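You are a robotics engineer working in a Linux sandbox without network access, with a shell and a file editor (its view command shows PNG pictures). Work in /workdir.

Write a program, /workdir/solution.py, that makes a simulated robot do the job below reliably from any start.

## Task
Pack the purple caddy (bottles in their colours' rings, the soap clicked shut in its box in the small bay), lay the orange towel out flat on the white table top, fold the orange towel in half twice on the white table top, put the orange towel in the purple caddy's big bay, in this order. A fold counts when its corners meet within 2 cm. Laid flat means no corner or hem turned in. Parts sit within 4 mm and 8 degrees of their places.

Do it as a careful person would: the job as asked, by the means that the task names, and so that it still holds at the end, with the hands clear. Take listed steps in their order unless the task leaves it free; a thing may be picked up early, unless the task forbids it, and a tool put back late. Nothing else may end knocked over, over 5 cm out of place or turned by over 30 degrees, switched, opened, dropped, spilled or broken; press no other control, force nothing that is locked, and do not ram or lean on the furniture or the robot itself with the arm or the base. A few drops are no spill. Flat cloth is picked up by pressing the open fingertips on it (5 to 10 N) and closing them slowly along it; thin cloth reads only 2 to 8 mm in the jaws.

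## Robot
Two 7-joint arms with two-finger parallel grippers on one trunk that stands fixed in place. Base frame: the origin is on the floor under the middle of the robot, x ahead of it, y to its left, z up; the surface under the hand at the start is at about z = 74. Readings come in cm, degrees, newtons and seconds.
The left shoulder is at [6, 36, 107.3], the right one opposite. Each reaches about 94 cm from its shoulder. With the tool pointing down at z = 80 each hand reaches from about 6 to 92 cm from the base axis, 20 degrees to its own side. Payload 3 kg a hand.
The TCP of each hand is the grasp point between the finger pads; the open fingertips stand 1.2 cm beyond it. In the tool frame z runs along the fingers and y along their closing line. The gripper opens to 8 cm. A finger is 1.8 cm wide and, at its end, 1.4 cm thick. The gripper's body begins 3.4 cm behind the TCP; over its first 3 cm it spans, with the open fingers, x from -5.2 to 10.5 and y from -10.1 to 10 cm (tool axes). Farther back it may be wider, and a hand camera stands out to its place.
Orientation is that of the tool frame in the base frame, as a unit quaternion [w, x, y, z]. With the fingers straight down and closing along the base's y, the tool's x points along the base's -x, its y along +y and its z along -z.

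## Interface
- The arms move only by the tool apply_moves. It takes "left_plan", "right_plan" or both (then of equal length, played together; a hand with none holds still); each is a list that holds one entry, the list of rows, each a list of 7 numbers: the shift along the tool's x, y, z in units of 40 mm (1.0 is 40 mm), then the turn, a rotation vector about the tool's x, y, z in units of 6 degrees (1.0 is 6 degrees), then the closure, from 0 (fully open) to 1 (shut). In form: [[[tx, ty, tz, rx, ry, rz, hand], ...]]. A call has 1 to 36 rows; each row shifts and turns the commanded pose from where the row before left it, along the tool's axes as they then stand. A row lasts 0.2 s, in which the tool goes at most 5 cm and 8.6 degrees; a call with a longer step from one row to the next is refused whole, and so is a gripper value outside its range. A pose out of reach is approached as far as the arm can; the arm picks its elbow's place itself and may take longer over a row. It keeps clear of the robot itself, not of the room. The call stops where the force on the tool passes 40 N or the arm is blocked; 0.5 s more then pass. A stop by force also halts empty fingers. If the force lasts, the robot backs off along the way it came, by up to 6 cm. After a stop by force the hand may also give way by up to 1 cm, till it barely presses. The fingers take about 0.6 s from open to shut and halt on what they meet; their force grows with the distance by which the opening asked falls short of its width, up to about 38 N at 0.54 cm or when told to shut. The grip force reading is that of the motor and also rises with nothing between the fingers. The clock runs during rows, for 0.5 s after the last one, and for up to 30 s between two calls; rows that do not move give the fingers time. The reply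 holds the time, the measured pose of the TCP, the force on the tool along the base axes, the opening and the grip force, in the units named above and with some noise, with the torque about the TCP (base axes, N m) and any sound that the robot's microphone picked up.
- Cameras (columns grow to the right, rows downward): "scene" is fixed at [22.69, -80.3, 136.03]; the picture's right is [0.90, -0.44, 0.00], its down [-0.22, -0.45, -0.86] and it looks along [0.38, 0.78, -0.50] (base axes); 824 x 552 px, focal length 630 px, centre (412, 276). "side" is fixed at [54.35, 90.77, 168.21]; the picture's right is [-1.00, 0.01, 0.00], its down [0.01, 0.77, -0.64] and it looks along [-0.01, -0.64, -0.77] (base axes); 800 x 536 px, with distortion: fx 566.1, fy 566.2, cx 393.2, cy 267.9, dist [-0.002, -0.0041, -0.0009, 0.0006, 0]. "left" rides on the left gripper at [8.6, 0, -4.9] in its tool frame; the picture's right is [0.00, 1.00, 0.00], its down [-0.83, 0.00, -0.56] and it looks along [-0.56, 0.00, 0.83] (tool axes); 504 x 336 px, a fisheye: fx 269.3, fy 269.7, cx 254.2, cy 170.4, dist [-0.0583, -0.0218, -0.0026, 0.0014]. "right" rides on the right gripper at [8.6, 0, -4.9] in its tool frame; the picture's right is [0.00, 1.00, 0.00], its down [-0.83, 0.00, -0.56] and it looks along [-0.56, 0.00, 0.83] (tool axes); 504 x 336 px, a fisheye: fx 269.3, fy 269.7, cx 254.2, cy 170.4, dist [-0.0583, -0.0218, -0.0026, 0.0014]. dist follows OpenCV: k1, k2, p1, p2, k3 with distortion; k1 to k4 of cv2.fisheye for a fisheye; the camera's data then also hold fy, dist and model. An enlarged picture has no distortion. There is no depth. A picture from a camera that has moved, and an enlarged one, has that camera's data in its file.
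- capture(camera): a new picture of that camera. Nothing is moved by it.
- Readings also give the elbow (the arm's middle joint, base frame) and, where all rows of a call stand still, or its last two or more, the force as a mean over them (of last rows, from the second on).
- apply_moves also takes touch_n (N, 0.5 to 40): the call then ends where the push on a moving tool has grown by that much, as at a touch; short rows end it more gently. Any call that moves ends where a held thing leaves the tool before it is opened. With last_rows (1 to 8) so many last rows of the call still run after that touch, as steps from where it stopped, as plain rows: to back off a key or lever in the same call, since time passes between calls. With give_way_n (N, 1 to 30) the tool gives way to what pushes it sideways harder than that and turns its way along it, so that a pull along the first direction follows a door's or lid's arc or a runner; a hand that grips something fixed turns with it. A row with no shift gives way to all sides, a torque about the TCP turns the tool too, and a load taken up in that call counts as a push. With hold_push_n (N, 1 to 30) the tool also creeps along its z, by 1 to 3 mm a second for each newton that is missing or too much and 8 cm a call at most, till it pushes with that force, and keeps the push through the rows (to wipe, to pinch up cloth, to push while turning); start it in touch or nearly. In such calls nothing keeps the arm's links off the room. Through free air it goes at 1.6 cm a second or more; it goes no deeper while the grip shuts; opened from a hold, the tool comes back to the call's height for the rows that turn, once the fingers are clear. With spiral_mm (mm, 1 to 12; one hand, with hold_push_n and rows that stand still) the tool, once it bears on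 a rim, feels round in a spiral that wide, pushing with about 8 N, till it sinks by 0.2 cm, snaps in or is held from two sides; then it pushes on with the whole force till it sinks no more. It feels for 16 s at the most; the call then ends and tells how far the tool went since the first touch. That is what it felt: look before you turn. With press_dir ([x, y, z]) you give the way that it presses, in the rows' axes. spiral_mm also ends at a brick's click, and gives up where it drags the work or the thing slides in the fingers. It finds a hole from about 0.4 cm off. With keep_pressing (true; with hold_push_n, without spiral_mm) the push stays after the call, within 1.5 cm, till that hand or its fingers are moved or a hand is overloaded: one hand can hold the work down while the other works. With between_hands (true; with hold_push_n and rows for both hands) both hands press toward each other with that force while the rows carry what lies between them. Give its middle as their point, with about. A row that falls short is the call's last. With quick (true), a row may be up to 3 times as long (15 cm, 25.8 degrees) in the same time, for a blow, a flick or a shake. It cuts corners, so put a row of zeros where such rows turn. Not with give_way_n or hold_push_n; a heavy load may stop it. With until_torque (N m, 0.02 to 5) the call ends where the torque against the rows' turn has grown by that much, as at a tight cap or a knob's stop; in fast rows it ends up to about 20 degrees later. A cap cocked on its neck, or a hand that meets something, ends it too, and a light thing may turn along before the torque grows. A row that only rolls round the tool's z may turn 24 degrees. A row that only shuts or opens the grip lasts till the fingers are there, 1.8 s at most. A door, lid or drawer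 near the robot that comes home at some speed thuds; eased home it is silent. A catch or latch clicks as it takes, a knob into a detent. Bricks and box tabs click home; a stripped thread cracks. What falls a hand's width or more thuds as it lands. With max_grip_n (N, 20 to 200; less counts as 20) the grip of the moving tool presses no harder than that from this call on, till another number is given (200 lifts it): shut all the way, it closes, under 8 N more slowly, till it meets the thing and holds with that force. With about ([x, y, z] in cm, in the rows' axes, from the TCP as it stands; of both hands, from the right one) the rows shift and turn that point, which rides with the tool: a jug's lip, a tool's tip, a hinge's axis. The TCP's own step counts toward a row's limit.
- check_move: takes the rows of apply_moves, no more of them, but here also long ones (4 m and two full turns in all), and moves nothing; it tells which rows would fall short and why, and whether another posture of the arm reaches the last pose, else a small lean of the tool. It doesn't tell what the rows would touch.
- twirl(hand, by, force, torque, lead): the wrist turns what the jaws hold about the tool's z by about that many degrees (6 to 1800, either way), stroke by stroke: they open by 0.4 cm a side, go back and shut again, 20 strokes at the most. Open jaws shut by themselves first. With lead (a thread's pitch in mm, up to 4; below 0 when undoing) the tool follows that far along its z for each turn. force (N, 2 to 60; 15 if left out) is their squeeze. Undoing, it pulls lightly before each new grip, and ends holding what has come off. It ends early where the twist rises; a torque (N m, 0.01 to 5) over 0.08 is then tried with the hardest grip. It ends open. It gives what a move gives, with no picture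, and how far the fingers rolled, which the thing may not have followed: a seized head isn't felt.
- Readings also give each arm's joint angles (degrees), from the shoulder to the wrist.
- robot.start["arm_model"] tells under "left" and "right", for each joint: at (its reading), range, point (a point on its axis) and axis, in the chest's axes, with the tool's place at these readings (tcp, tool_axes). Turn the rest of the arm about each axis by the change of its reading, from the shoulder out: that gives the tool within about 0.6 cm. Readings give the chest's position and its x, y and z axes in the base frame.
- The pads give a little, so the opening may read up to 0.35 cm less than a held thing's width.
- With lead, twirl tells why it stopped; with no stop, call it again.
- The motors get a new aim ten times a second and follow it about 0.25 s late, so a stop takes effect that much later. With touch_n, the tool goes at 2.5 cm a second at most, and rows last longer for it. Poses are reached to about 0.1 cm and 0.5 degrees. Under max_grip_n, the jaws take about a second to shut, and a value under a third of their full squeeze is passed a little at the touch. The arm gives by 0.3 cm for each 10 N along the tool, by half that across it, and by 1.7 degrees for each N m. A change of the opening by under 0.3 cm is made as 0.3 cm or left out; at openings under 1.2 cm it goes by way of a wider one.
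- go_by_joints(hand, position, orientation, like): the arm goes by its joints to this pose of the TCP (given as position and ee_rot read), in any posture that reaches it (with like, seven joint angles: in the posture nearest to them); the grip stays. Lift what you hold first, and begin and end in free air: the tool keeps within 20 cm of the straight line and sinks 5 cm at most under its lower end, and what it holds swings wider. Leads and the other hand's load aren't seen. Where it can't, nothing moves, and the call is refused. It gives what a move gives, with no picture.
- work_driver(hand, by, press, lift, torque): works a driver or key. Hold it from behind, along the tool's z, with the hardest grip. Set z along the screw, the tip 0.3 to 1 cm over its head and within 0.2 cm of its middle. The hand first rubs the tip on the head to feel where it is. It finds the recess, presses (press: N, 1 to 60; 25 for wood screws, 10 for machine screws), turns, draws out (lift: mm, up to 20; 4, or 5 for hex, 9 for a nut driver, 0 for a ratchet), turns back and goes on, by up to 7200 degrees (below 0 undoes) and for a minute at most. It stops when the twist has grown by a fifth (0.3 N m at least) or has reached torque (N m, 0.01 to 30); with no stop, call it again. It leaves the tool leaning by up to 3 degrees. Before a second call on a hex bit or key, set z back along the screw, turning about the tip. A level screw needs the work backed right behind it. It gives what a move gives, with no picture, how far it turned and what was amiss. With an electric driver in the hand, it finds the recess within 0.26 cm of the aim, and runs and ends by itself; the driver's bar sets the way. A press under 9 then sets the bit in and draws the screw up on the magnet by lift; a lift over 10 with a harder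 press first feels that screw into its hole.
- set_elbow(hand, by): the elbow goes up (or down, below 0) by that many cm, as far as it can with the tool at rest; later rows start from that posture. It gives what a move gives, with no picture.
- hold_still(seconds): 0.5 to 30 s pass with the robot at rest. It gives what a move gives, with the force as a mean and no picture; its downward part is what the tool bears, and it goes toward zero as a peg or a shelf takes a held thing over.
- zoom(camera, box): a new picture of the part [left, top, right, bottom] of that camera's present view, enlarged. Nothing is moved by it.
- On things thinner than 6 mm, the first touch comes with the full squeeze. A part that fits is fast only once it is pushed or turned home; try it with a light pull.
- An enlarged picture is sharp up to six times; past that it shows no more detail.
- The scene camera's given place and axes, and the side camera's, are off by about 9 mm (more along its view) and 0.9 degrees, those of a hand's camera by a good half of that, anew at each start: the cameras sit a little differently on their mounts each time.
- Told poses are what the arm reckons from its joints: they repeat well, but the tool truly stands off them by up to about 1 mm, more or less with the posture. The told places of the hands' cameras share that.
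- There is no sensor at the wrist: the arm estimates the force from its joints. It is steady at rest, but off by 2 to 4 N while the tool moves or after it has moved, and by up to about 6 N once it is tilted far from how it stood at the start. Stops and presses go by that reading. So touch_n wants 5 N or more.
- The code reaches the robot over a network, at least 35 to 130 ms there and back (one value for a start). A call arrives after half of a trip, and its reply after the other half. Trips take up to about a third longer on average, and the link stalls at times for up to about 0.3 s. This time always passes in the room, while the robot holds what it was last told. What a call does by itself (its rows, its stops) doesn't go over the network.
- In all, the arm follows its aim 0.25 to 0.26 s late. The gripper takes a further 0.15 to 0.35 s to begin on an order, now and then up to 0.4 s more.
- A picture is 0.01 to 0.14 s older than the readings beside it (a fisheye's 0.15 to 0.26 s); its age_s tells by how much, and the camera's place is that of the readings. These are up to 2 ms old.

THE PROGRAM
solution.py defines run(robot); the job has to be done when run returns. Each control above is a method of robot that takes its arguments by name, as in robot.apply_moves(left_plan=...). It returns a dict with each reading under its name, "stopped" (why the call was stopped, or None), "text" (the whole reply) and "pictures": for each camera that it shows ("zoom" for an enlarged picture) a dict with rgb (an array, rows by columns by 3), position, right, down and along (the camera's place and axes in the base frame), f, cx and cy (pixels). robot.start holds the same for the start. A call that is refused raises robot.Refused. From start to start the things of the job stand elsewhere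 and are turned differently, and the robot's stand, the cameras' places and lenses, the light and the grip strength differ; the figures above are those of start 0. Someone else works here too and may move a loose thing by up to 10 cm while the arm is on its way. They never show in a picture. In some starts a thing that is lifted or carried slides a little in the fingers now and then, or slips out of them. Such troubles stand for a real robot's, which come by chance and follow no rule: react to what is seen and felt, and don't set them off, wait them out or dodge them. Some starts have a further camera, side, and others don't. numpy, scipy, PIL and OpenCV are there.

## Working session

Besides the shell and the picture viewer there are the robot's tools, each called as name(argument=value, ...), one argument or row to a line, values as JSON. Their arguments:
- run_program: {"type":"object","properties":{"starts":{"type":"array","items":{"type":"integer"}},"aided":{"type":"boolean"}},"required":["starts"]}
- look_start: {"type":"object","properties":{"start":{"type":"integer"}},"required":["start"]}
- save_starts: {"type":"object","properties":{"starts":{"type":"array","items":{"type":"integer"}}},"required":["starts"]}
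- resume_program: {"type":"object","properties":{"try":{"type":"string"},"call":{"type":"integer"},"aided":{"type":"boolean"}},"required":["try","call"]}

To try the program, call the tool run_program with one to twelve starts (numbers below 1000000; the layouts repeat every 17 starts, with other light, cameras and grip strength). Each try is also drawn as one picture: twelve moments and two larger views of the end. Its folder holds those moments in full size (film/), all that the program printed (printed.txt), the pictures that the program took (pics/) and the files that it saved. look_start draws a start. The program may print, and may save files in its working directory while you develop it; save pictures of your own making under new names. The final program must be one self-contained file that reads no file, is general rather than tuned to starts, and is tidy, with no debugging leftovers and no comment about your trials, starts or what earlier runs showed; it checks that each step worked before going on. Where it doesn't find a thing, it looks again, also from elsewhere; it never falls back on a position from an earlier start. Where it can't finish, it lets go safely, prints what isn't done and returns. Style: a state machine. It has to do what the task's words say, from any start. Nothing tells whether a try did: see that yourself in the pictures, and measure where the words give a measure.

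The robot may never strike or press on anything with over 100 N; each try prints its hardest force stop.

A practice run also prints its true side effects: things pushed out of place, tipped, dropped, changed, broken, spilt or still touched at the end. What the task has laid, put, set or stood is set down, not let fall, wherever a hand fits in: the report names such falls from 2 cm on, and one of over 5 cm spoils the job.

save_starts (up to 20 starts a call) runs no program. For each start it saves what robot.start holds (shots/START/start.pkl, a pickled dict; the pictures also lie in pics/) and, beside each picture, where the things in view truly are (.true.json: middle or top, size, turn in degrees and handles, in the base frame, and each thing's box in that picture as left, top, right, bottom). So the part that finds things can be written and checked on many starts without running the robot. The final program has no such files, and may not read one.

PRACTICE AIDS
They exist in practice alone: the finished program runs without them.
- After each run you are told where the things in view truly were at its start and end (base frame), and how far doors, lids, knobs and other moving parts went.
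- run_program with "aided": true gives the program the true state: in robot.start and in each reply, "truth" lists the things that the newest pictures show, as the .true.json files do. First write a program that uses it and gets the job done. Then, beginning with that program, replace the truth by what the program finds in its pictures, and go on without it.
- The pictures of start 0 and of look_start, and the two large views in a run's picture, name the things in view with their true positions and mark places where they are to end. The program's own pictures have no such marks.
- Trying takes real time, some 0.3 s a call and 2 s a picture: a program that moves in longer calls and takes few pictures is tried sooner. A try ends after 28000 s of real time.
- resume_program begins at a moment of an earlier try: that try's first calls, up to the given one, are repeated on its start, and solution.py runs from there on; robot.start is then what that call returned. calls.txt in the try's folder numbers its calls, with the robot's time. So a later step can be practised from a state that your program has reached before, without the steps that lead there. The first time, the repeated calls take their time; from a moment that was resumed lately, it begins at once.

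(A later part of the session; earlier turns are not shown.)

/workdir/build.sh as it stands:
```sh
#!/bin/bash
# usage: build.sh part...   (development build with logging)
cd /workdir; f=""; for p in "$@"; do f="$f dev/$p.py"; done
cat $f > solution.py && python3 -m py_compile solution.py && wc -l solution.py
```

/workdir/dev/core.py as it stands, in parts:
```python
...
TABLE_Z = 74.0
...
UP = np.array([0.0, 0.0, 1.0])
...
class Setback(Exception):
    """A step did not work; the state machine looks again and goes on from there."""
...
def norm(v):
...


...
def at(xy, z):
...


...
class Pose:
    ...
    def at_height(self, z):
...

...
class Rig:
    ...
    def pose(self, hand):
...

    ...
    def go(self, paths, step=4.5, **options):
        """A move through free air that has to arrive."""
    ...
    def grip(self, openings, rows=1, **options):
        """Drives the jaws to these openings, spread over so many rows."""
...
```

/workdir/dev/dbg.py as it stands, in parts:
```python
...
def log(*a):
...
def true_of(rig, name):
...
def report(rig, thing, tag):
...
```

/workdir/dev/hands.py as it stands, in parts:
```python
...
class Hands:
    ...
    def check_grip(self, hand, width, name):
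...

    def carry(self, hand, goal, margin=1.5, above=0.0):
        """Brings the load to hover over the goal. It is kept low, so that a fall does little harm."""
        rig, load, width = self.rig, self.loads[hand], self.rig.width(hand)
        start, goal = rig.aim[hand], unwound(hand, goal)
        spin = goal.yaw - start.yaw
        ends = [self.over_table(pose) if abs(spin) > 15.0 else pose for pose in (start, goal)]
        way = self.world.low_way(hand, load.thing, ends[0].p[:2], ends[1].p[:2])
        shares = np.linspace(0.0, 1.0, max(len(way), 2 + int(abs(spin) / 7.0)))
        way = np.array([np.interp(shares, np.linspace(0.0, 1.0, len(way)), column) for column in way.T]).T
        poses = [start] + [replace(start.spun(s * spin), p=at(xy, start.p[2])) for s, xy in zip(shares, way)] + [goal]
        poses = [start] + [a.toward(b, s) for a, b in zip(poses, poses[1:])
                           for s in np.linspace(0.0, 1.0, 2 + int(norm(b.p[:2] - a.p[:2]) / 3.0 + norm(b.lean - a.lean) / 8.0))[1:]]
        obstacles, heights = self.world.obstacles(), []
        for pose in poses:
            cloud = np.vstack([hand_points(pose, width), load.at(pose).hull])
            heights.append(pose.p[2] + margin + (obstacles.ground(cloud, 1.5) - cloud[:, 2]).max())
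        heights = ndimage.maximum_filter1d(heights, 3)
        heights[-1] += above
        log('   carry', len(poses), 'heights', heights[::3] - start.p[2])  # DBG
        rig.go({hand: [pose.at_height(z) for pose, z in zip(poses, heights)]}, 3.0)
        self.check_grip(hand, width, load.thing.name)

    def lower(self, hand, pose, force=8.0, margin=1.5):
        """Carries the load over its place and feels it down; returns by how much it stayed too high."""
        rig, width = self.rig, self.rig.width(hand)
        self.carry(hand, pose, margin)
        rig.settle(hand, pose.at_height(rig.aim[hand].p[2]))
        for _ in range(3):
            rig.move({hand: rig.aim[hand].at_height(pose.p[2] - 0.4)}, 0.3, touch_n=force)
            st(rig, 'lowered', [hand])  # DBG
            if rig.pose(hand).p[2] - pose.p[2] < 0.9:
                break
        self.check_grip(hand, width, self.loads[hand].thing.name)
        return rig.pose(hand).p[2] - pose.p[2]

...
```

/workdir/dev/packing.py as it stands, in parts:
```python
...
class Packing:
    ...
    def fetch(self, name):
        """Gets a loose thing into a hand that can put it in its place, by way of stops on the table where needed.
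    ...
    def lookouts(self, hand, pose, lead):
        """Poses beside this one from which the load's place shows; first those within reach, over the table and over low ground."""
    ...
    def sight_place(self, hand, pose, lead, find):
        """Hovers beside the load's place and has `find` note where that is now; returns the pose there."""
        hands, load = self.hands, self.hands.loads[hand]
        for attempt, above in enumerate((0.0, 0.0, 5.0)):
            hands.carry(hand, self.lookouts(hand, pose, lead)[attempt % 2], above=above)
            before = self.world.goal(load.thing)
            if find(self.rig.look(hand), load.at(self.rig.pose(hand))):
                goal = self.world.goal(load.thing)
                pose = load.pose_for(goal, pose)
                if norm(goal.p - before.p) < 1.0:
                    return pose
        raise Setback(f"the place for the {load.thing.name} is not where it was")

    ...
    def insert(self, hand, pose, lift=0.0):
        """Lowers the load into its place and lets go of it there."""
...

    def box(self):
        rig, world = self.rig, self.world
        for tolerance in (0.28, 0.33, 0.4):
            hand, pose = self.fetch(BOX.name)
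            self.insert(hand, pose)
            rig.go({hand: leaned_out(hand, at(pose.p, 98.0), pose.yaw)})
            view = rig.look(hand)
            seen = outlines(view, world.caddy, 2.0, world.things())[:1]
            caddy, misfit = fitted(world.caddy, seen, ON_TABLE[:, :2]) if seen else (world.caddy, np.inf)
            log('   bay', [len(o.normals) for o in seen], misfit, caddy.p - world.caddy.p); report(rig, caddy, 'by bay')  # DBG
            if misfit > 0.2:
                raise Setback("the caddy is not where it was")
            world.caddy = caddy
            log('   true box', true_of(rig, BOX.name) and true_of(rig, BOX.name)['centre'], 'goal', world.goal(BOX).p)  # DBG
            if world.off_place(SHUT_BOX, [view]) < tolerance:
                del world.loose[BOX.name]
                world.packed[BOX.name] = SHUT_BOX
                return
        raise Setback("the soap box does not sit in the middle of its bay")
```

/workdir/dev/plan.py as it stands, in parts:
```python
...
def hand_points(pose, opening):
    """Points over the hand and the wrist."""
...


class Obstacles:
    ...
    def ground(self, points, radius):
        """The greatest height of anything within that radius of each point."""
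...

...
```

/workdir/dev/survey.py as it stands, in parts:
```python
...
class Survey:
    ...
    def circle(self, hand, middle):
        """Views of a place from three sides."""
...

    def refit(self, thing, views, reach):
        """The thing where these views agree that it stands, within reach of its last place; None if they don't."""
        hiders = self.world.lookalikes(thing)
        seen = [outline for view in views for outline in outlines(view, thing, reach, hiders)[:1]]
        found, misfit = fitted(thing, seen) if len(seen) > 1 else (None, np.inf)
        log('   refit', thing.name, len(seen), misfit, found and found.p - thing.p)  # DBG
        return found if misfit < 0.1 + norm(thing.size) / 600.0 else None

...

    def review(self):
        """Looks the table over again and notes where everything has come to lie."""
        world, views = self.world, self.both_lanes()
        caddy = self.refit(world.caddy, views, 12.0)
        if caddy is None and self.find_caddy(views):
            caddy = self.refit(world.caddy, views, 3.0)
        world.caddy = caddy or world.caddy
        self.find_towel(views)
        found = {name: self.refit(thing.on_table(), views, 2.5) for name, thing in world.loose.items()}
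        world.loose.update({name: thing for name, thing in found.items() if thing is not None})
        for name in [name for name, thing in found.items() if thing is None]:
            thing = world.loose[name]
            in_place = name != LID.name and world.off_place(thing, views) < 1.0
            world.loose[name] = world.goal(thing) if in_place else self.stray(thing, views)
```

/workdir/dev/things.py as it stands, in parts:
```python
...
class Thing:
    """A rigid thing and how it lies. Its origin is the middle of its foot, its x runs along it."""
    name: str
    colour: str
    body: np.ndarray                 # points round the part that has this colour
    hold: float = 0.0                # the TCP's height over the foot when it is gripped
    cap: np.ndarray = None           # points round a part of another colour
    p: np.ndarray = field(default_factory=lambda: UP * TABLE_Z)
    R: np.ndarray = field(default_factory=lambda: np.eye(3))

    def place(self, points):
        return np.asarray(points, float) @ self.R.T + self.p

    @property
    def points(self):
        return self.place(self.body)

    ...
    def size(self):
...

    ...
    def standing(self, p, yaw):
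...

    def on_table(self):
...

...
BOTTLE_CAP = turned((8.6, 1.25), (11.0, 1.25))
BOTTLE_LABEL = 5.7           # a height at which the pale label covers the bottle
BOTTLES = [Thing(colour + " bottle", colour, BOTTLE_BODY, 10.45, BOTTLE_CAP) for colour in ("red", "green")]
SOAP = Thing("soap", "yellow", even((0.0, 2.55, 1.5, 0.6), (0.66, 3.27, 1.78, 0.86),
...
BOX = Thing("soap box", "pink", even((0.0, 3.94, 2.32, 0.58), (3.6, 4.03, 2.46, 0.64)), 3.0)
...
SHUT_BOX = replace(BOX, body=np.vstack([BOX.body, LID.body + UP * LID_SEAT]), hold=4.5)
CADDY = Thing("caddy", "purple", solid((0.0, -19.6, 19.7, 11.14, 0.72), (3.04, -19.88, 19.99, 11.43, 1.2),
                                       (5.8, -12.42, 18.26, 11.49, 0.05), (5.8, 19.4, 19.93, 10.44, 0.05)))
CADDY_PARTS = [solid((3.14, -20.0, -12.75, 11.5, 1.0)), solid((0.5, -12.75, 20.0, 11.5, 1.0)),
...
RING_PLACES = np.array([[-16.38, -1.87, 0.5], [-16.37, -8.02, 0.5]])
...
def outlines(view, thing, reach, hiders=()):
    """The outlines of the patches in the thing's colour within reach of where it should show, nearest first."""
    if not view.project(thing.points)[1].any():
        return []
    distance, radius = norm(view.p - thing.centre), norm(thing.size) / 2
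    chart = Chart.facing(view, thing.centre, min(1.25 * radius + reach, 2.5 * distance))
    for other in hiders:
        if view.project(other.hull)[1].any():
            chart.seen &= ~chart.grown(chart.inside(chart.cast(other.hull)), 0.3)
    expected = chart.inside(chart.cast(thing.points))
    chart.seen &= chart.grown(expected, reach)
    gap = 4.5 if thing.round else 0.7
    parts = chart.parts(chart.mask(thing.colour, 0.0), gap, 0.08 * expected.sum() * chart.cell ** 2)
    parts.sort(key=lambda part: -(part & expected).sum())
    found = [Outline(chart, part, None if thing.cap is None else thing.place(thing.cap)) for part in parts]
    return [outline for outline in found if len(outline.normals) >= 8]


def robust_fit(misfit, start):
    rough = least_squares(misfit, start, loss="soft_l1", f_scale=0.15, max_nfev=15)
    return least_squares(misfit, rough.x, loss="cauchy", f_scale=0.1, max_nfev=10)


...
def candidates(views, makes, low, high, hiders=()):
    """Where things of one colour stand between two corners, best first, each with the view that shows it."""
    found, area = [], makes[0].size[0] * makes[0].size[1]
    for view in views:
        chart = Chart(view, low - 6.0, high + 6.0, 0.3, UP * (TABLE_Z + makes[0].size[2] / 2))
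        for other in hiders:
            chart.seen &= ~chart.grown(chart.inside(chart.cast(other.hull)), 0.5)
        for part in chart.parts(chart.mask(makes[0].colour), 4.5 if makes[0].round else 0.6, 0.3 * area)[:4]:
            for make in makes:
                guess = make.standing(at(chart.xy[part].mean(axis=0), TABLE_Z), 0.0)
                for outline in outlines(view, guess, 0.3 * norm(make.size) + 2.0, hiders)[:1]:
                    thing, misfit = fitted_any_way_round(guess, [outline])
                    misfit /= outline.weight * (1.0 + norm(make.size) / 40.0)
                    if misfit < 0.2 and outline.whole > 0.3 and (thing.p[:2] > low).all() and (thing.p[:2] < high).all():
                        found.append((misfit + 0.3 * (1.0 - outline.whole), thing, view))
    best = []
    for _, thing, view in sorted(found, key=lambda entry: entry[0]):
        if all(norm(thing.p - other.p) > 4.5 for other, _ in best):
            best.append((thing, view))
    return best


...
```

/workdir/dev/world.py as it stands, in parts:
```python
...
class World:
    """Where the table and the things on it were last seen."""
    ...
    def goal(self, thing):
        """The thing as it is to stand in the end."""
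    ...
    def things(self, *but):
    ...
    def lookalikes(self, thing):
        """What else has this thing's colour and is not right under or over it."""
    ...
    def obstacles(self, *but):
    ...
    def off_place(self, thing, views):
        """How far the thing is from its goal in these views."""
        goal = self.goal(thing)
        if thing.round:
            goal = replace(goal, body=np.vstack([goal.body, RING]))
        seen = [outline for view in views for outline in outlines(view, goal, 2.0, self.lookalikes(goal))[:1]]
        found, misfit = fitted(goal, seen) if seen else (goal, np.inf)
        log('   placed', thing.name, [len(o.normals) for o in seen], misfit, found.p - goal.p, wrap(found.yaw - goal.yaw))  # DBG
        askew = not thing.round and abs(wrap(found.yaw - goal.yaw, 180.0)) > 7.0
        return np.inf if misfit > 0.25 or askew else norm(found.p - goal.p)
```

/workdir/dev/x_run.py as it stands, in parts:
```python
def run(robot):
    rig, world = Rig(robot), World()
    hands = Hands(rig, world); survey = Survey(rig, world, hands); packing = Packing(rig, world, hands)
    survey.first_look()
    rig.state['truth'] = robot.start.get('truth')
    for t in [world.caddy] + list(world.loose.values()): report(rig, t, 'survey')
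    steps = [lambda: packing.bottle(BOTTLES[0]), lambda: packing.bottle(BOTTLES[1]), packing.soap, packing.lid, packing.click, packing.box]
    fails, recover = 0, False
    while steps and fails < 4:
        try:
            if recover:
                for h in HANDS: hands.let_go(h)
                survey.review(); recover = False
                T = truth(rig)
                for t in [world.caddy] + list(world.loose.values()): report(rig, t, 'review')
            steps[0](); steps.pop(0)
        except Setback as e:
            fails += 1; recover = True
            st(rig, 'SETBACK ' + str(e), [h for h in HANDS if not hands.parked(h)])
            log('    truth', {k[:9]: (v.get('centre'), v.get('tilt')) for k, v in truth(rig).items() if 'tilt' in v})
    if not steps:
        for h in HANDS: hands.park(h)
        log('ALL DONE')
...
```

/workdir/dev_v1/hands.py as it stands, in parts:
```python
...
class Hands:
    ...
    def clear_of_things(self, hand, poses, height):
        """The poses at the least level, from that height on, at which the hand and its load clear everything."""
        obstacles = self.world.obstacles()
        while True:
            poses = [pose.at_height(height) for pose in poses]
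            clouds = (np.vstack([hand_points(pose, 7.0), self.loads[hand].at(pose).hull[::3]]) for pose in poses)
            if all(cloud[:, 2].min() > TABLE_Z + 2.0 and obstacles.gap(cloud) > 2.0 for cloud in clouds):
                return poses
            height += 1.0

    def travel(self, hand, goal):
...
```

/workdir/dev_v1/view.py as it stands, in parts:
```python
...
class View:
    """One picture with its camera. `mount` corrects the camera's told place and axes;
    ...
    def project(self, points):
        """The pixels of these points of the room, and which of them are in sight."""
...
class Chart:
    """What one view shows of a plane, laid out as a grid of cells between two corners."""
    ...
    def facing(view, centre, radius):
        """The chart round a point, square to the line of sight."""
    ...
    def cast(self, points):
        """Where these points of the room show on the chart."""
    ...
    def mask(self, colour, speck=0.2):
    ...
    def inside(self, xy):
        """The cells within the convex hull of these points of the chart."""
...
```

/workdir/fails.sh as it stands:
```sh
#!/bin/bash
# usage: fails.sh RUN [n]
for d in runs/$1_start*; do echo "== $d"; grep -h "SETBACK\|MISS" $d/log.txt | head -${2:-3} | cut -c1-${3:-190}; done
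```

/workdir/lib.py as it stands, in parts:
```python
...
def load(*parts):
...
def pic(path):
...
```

View /workdir/runs/037_start14/film.png

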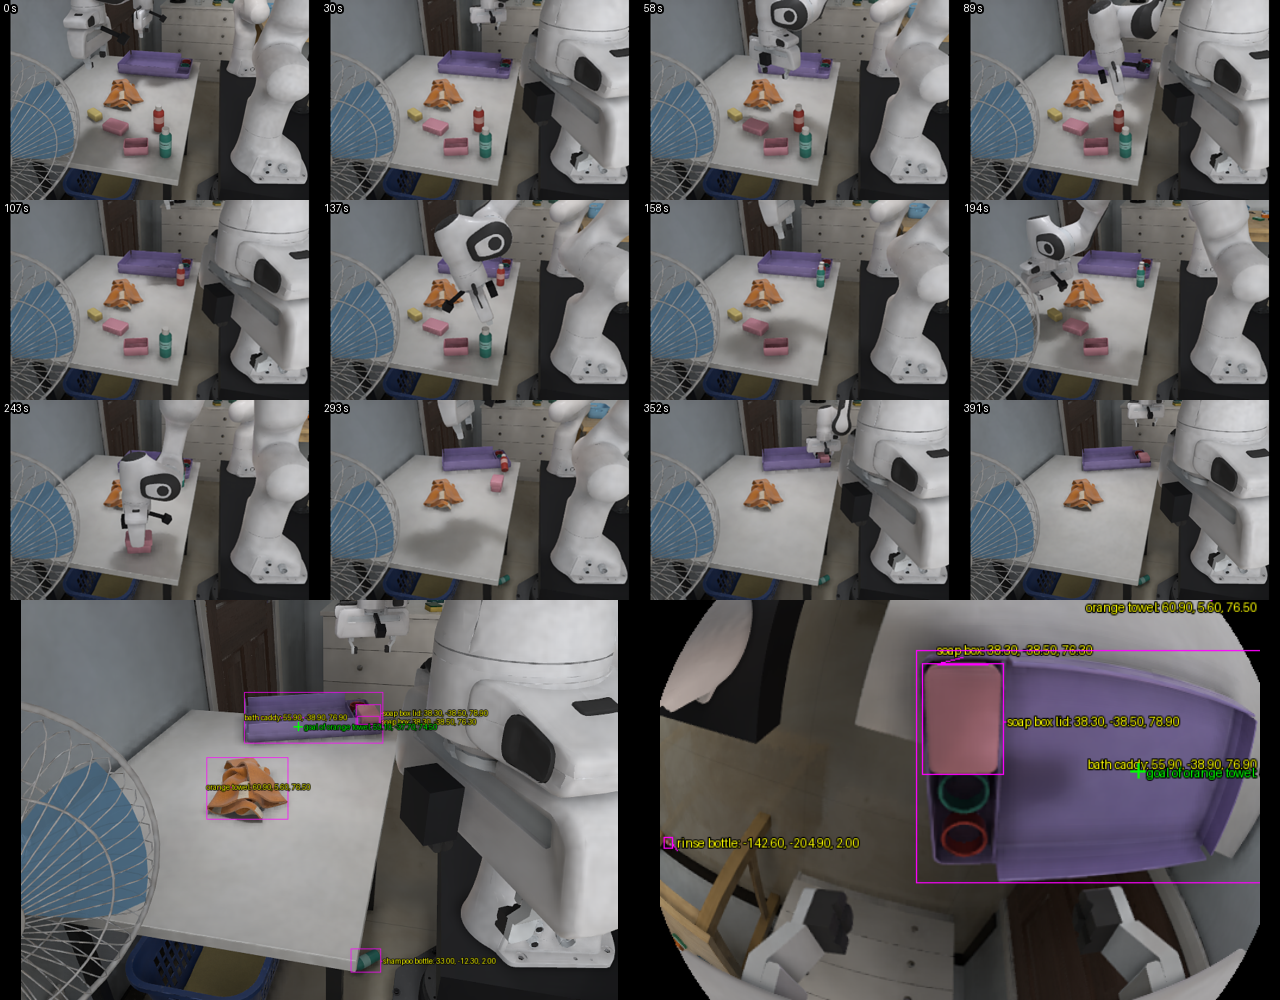

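```bash
cd /workdir; grep -h lowered runs/037_start13/log.txt | head -3 | cut -c1-130; python3 - <<'E'
def sub(f, a, b, n=1):
    s=open(f).read(); assert s.count(a)>=1, (f,a); open(f,'w').write(s.replace(a,b) if n==0 else s.replace(a,b,n))
def between(f,a,b,new):
    s=open(f).read(); i=s.index(a); j=s.index(b,i) if b else len(s); open(f,'w').write(s[:i]+new+s[j:])
T='dev/things.py'
sub(T,'''    p: np.ndarray = field(default_factory=lambda: UP * TABLE_Z)''','''    gap: float = 0.7                 # how far apart the patches of its colour may lie
    p: np.ndarray = field(default_factory=lambda: UP * TABLE_Z)''')
sub(T,'10.45, BOTTLE_CAP)','10.45, BOTTLE_CAP, 4.5)')
sub(T,'(5.8, 19.4, 19.93, 10.44, 0.05)))','(5.8, 19.4, 19.93, 10.44, 0.05)), gap=8.0)')
sub(T,'''    gap = 4.5 if thing.round else 0.7
    parts = chart.parts(chart.mask(thing.colour, 0.0), gap,''','''    parts = chart.parts(chart.mask(thing.colour, 0.0), thing.gap,''')
sub(T,'4.5 if makes[0].round else 0.6','min(makes[0].gap, 4.5)')
sub(T,'''def robust_fit(''','''def shown_share(view, thing):
    """The share of the thing's expected picture that has its colour."""
    if not view.project(thing.centre)[1]:
        return 0.0
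    chart = Chart.facing(view, thing.centre, norm(thing.size))
    face = chart.inside(chart.cast(thing.points)) & chart.seen
    if thing.cap is not None:
        face &= ~chart.inside(chart.cast(thing.place(thing.cap)))
    return float(chart.mask(thing.colour, 0.0)[face].sum() / max(face.sum(), 1))


def robust_fit(''')
W='dev/world.py'
sub(W,'''        goal = self.goal(thing)
        if thing.round:''','''        goal = self.goal(thing)
        log('   shown', thing.name, [shown_share(view, goal) for view in views])  # DBG
        if max(shown_share(view, goal) for view in views) < 0.42:
            return np.inf
        if thing.round:''')
H='dev/hands.py'
between(H,'        obstacles, heights = self.world.obstacles(), []','    def lower(','''        obstacles = self.world.obstacles()
        clouds = [np.vstack([hand_points(pose, width), load.at(pose).hull]) for pose in poses]
        height = margin + max(pose.p[2] + (obstacles.ground(cloud, 1.5) - cloud[:, 2]).max() for pose, cloud in zip(poses, clouds))
        log('   carry', len(poses), 'height', height - start.p[2])  # DBG
        rig.go({hand: [pose.at_height(height) for pose in poses]}, 2.5)
        self.check_grip(hand, width, load.thing.name)

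''')
sub(H,'def carry(self, hand, goal, margin=1.5, above=0.0):','def carry(self, hand, goal, margin=1.8):')
sub(H,'"""Brings the load to hover over the goal. It is kept low, so that a fall does little harm."""','"""Lifts the load clear of all that is on its way and brings it to hover over the goal."""')
sub(H,'force=8.0, margin=1.5','force=8.0, margin=1.8')
P='dev/packing.py'
sub(P,'''        for attempt, above in enumerate((0.0, 0.0, 5.0)):
            hands.carry(hand, self.lookouts(hand, pose, lead)[attempt % 2], above=above)''','''        for choice, margin in ((0, 1.8), (1, 1.8), (0, 6.0)):
            hands.carry(hand, self.lookouts(hand, pose, lead)[choice], margin)''')
between(P,'    def box(self):',None,'''    def box(self):
        self.insert(*self.fetch(BOX.name))

    def check(self, views, tolerance):
        """Tells whether the soap box sits in its bay, and notes as loose a bottle that is not in its ring."""
        world = self.world
        for bottle in BOTTLES:
            if world.off_place(bottle, views) > 1.0:
                world.loose[bottle.name] = world.goal(world.packed.pop(bottle.name))
                raise Setback(f"the {bottle.name} is not in its ring")
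        off = world.off_place(SHUT_BOX, views)
        log('   true box', true_of(self.rig, BOX.name) and true_of(self.rig, BOX.name)['centre'], 'goal', world.goal(BOX).p)  # DBG
        if off > 1.5:
            raise Setback("the soap box is not in its bay")
        if off < tolerance:
            del world.loose[BOX.name]
            world.packed[BOX.name] = SHUT_BOX
        return off < tolerance
''')
S='dev/survey.py'
sub(S,'self.refit(thing.on_table(), views, 2.5)','self.refit(thing.on_table(), views, 6.0)')
sub(S,'''    def review(self):''','''    def inspect_caddy(self):
        """Views of the caddy's small bays, to which its pose is fitted anew."""
        world = self.world
        views = self.circle("right", world.caddy.place([-12.0, 0.0, 0.0]))
        caddy = self.refit(world.caddy, views, 2.5, world.things())
        report(self.rig, caddy, 'inspected')  # DBG
        if caddy is None:
            raise Setback("the caddy is not where it was")
        world.caddy = caddy
        return views

    def review(self):''')
sub(S,'def refit(self, thing, views, reach):','def refit(self, thing, views, reach, hiders=()):')
sub(S,'''        hiders = self.world.lookalikes(thing)
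        seen = [outline''','''        hiders = self.world.lookalikes(thing) + list(hiders)
        seen = [outline''')
sub('dev/x_run.py','''packing.box]''','''box]''')
sub('dev/x_run.py','''    steps = [''','''    def box():
        for tol in (0.28, 0.35, 0.45):
            packing.box()
            if packing.check(survey.inspect_caddy(), tol): return
        raise Setback('box off')
    steps = [''')
E
cat > /tmp/t6.py <<'E'
import sys,re; sys.path.insert(0,'/workdir')
from lib import *
g=load('core','view','things','plan','world','dbg'); globals().update(g)
np.set_printoptions(precision=2,suppress=True,linewidth=200)
for run,c in (('037_start14',(53,-30)),('037_start19',(53,-35)),('037_start20',(73,-45)),('037_start33',(53,-35))):
    w=World(); w.caddy=CADDY.standing(at(c,74),0); w.rings={'green':RING_PLACES[0],'red':RING_PLACES[1]}
    out=[]
    for f in sorted(glob.glob(f'runs/{run}/pics/*_[lr]*.png'))[2:]:
        v=View(pic(f),np.zeros(6),8.0); s=[shown_share(v,w.goal(b)) for b in BOTTLES]
        if max(s)>0: out.append('%s %.2f %.2f'%(f.split('/')[-1][:5],*s))
    print(run,' | '.join(out))
E
python3 /tmp/t6.py; ./build.sh core view things plan world hands survey packing dbg x_run
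```

```text
[  81] lowered 122.1 r [41.52, -48.14, 86.24] F[1.4, -0.6, 1.8] w2.28 J[-11, -3, -8, 161, -1, 22, -48]  stopped in row 12 (right h
[  82] lowered 123.3 r [41.54, -48.15, 86.24] F[2.1, -2.0, 2.2] w2.28 J[-11, -3, -8, 161, -1, 22, -48]  stopped in row 3 (right ha
[  83] lowered 124.5 r [41.55, -48.16, 86.24] F[1.4, -1.8, 2.0] w2.28 J[-11, -3, -8, 161, -1, 22, -48]  stopped in row 3 (right ha
037_start14 011_r 0.12 0.38 | 021_r 0.29 0.17 | 025_r 0.17 0.29 | 029_r 0.30 0.25 | 068_r 0.20 0.20 | 110_r 0.17 0.18 | 204_r 0.05 0.00
037_start19 011_r 0.10 0.23 | 032_r 0.28 0.24 | 036_r 0.16 0.28 | 040_r 0.26 0.29 | 075_r 0.29 0.05 | 085_r 0.72 0.03 | 100_r 0.56 0.16 | 110_r 0.53 0.94 | 180_l 0.06 0.29 | 194_r 0.20 0.56 | 201_r 0.00 0.38 | 217_r 0.25 0.55
037_start20 003_l 0.01 0.23 | 007_l 0.00 0.29 | 011_r 0.07 0.21 | 014_r 0.08 0.41 | 021_r 0.25 0.15 | 025_r 0.00 0.26 | 029_r 0.26 0.36 | 065_r 0.14 0.31 | 075_r 0.69 0.23 | 090_r 0.00 0.21 | 100_r 0.71 0.79 | 145_l 0.17 0.66 | 155_r 0.56 0.89 | 159_r 0.42 0.98 | 222_r 0.19 0.53
037_start33 003_l 0.00 0.41 | 011_r 0.13 0.40 | 021_r 0.26 0.25 | 025_r 0.15 0.27 | 029_r 0.25 0.31 | 082_r 0.26 0.23 | 092_r 0.67 0.28 | 105_r 0.00 0.26 | 115_r 0.67 0.84 | 192_r 0.12 0.45 | 199_l 0.01 0.35 | 215_l 0.04 0.37 | 229_r 0.37 0.94 | 236_r 0.00 0.32 | 251_r 0.12 0.51
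1559 solution.py
```

```bash
cd /workdir; python3 - <<'E'
def sub(f, a, b, n=1):
    s=open(f).read(); assert s.count(a)>=1, (f,a); open(f,'w').write(s.replace(a,b) if n==0 else s.replace(a,b,n))
T='dev/things.py'
sub(T,'''"""The share of the thing's expected picture that has its colour."""
    if not view.project(thing.centre)[1]:
        return 0.0
    chart = Chart.facing(view, thing.centre, norm(thing.size))
    face = chart.inside(chart.cast(thing.points)) & chart.seen''','''"""How much of the place where the thing's upper part should show has its colour."""
    upper = thing.points[thing.body[:, 2] > 0.8 * thing.size[2]]
    if not view.project(upper.mean(axis=0))[1]:
        return 0.0
    chart = Chart.facing(view, thing.centre, norm(thing.size))
    face = chart.inside(chart.cast(upper)) & chart.seen''')
E
python3 /tmp/t6.py
```

```text
037_start14 011_r 0.09 0.37 | 021_r 0.29 0.19 | 025_r 0.23 0.40 | 068_r 0.26 0.18 | 110_r 0.23 0.18
037_start19 011_r 0.10 0.19 | 032_r 0.35 0.23 | 036_r 0.13 0.38 | 075_r 0.32 0.00 | 085_r 0.90 0.00 | 100_r 0.64 0.18 | 110_r 0.63 0.89 | 180_l 0.25 0.71 | 194_r 0.51 0.64 | 217_r 0.88 0.81
037_start20 011_r 0.11 0.27 | 014_r 0.09 0.41 | 021_r 0.30 0.21 | 025_r 0.00 0.21 | 029_r 0.15 0.11 | 065_r 0.14 0.34 | 075_r 0.88 0.16 | 090_r 0.76 0.20 | 100_r 0.96 0.82 | 145_l 0.00 0.73 | 155_r 0.94 0.93 | 159_r 0.96 0.98 | 222_r 0.75 0.99
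037_start33 011_r 0.14 0.40 | 021_r 0.32 0.24 | 025_r 0.15 0.25 | 082_r 0.20 0.22 | 092_r 0.92 0.34 | 105_r 0.00 0.29 | 115_r 0.97 0.96 | 192_r 0.49 0.93 | 199_l 0.00 0.99 | 215_l 0.18 0.96 | 229_r 0.90 0.96 | 251_r 0.48 0.93
```

```bash
cd /workdir; sed -i 's/for view in views) < 0.42:/for view in views) < 0.55:/' dev/world.py; ./build.sh core view things plan world hands survey packing dbg x_run
```

```text
1560 solution.py
```

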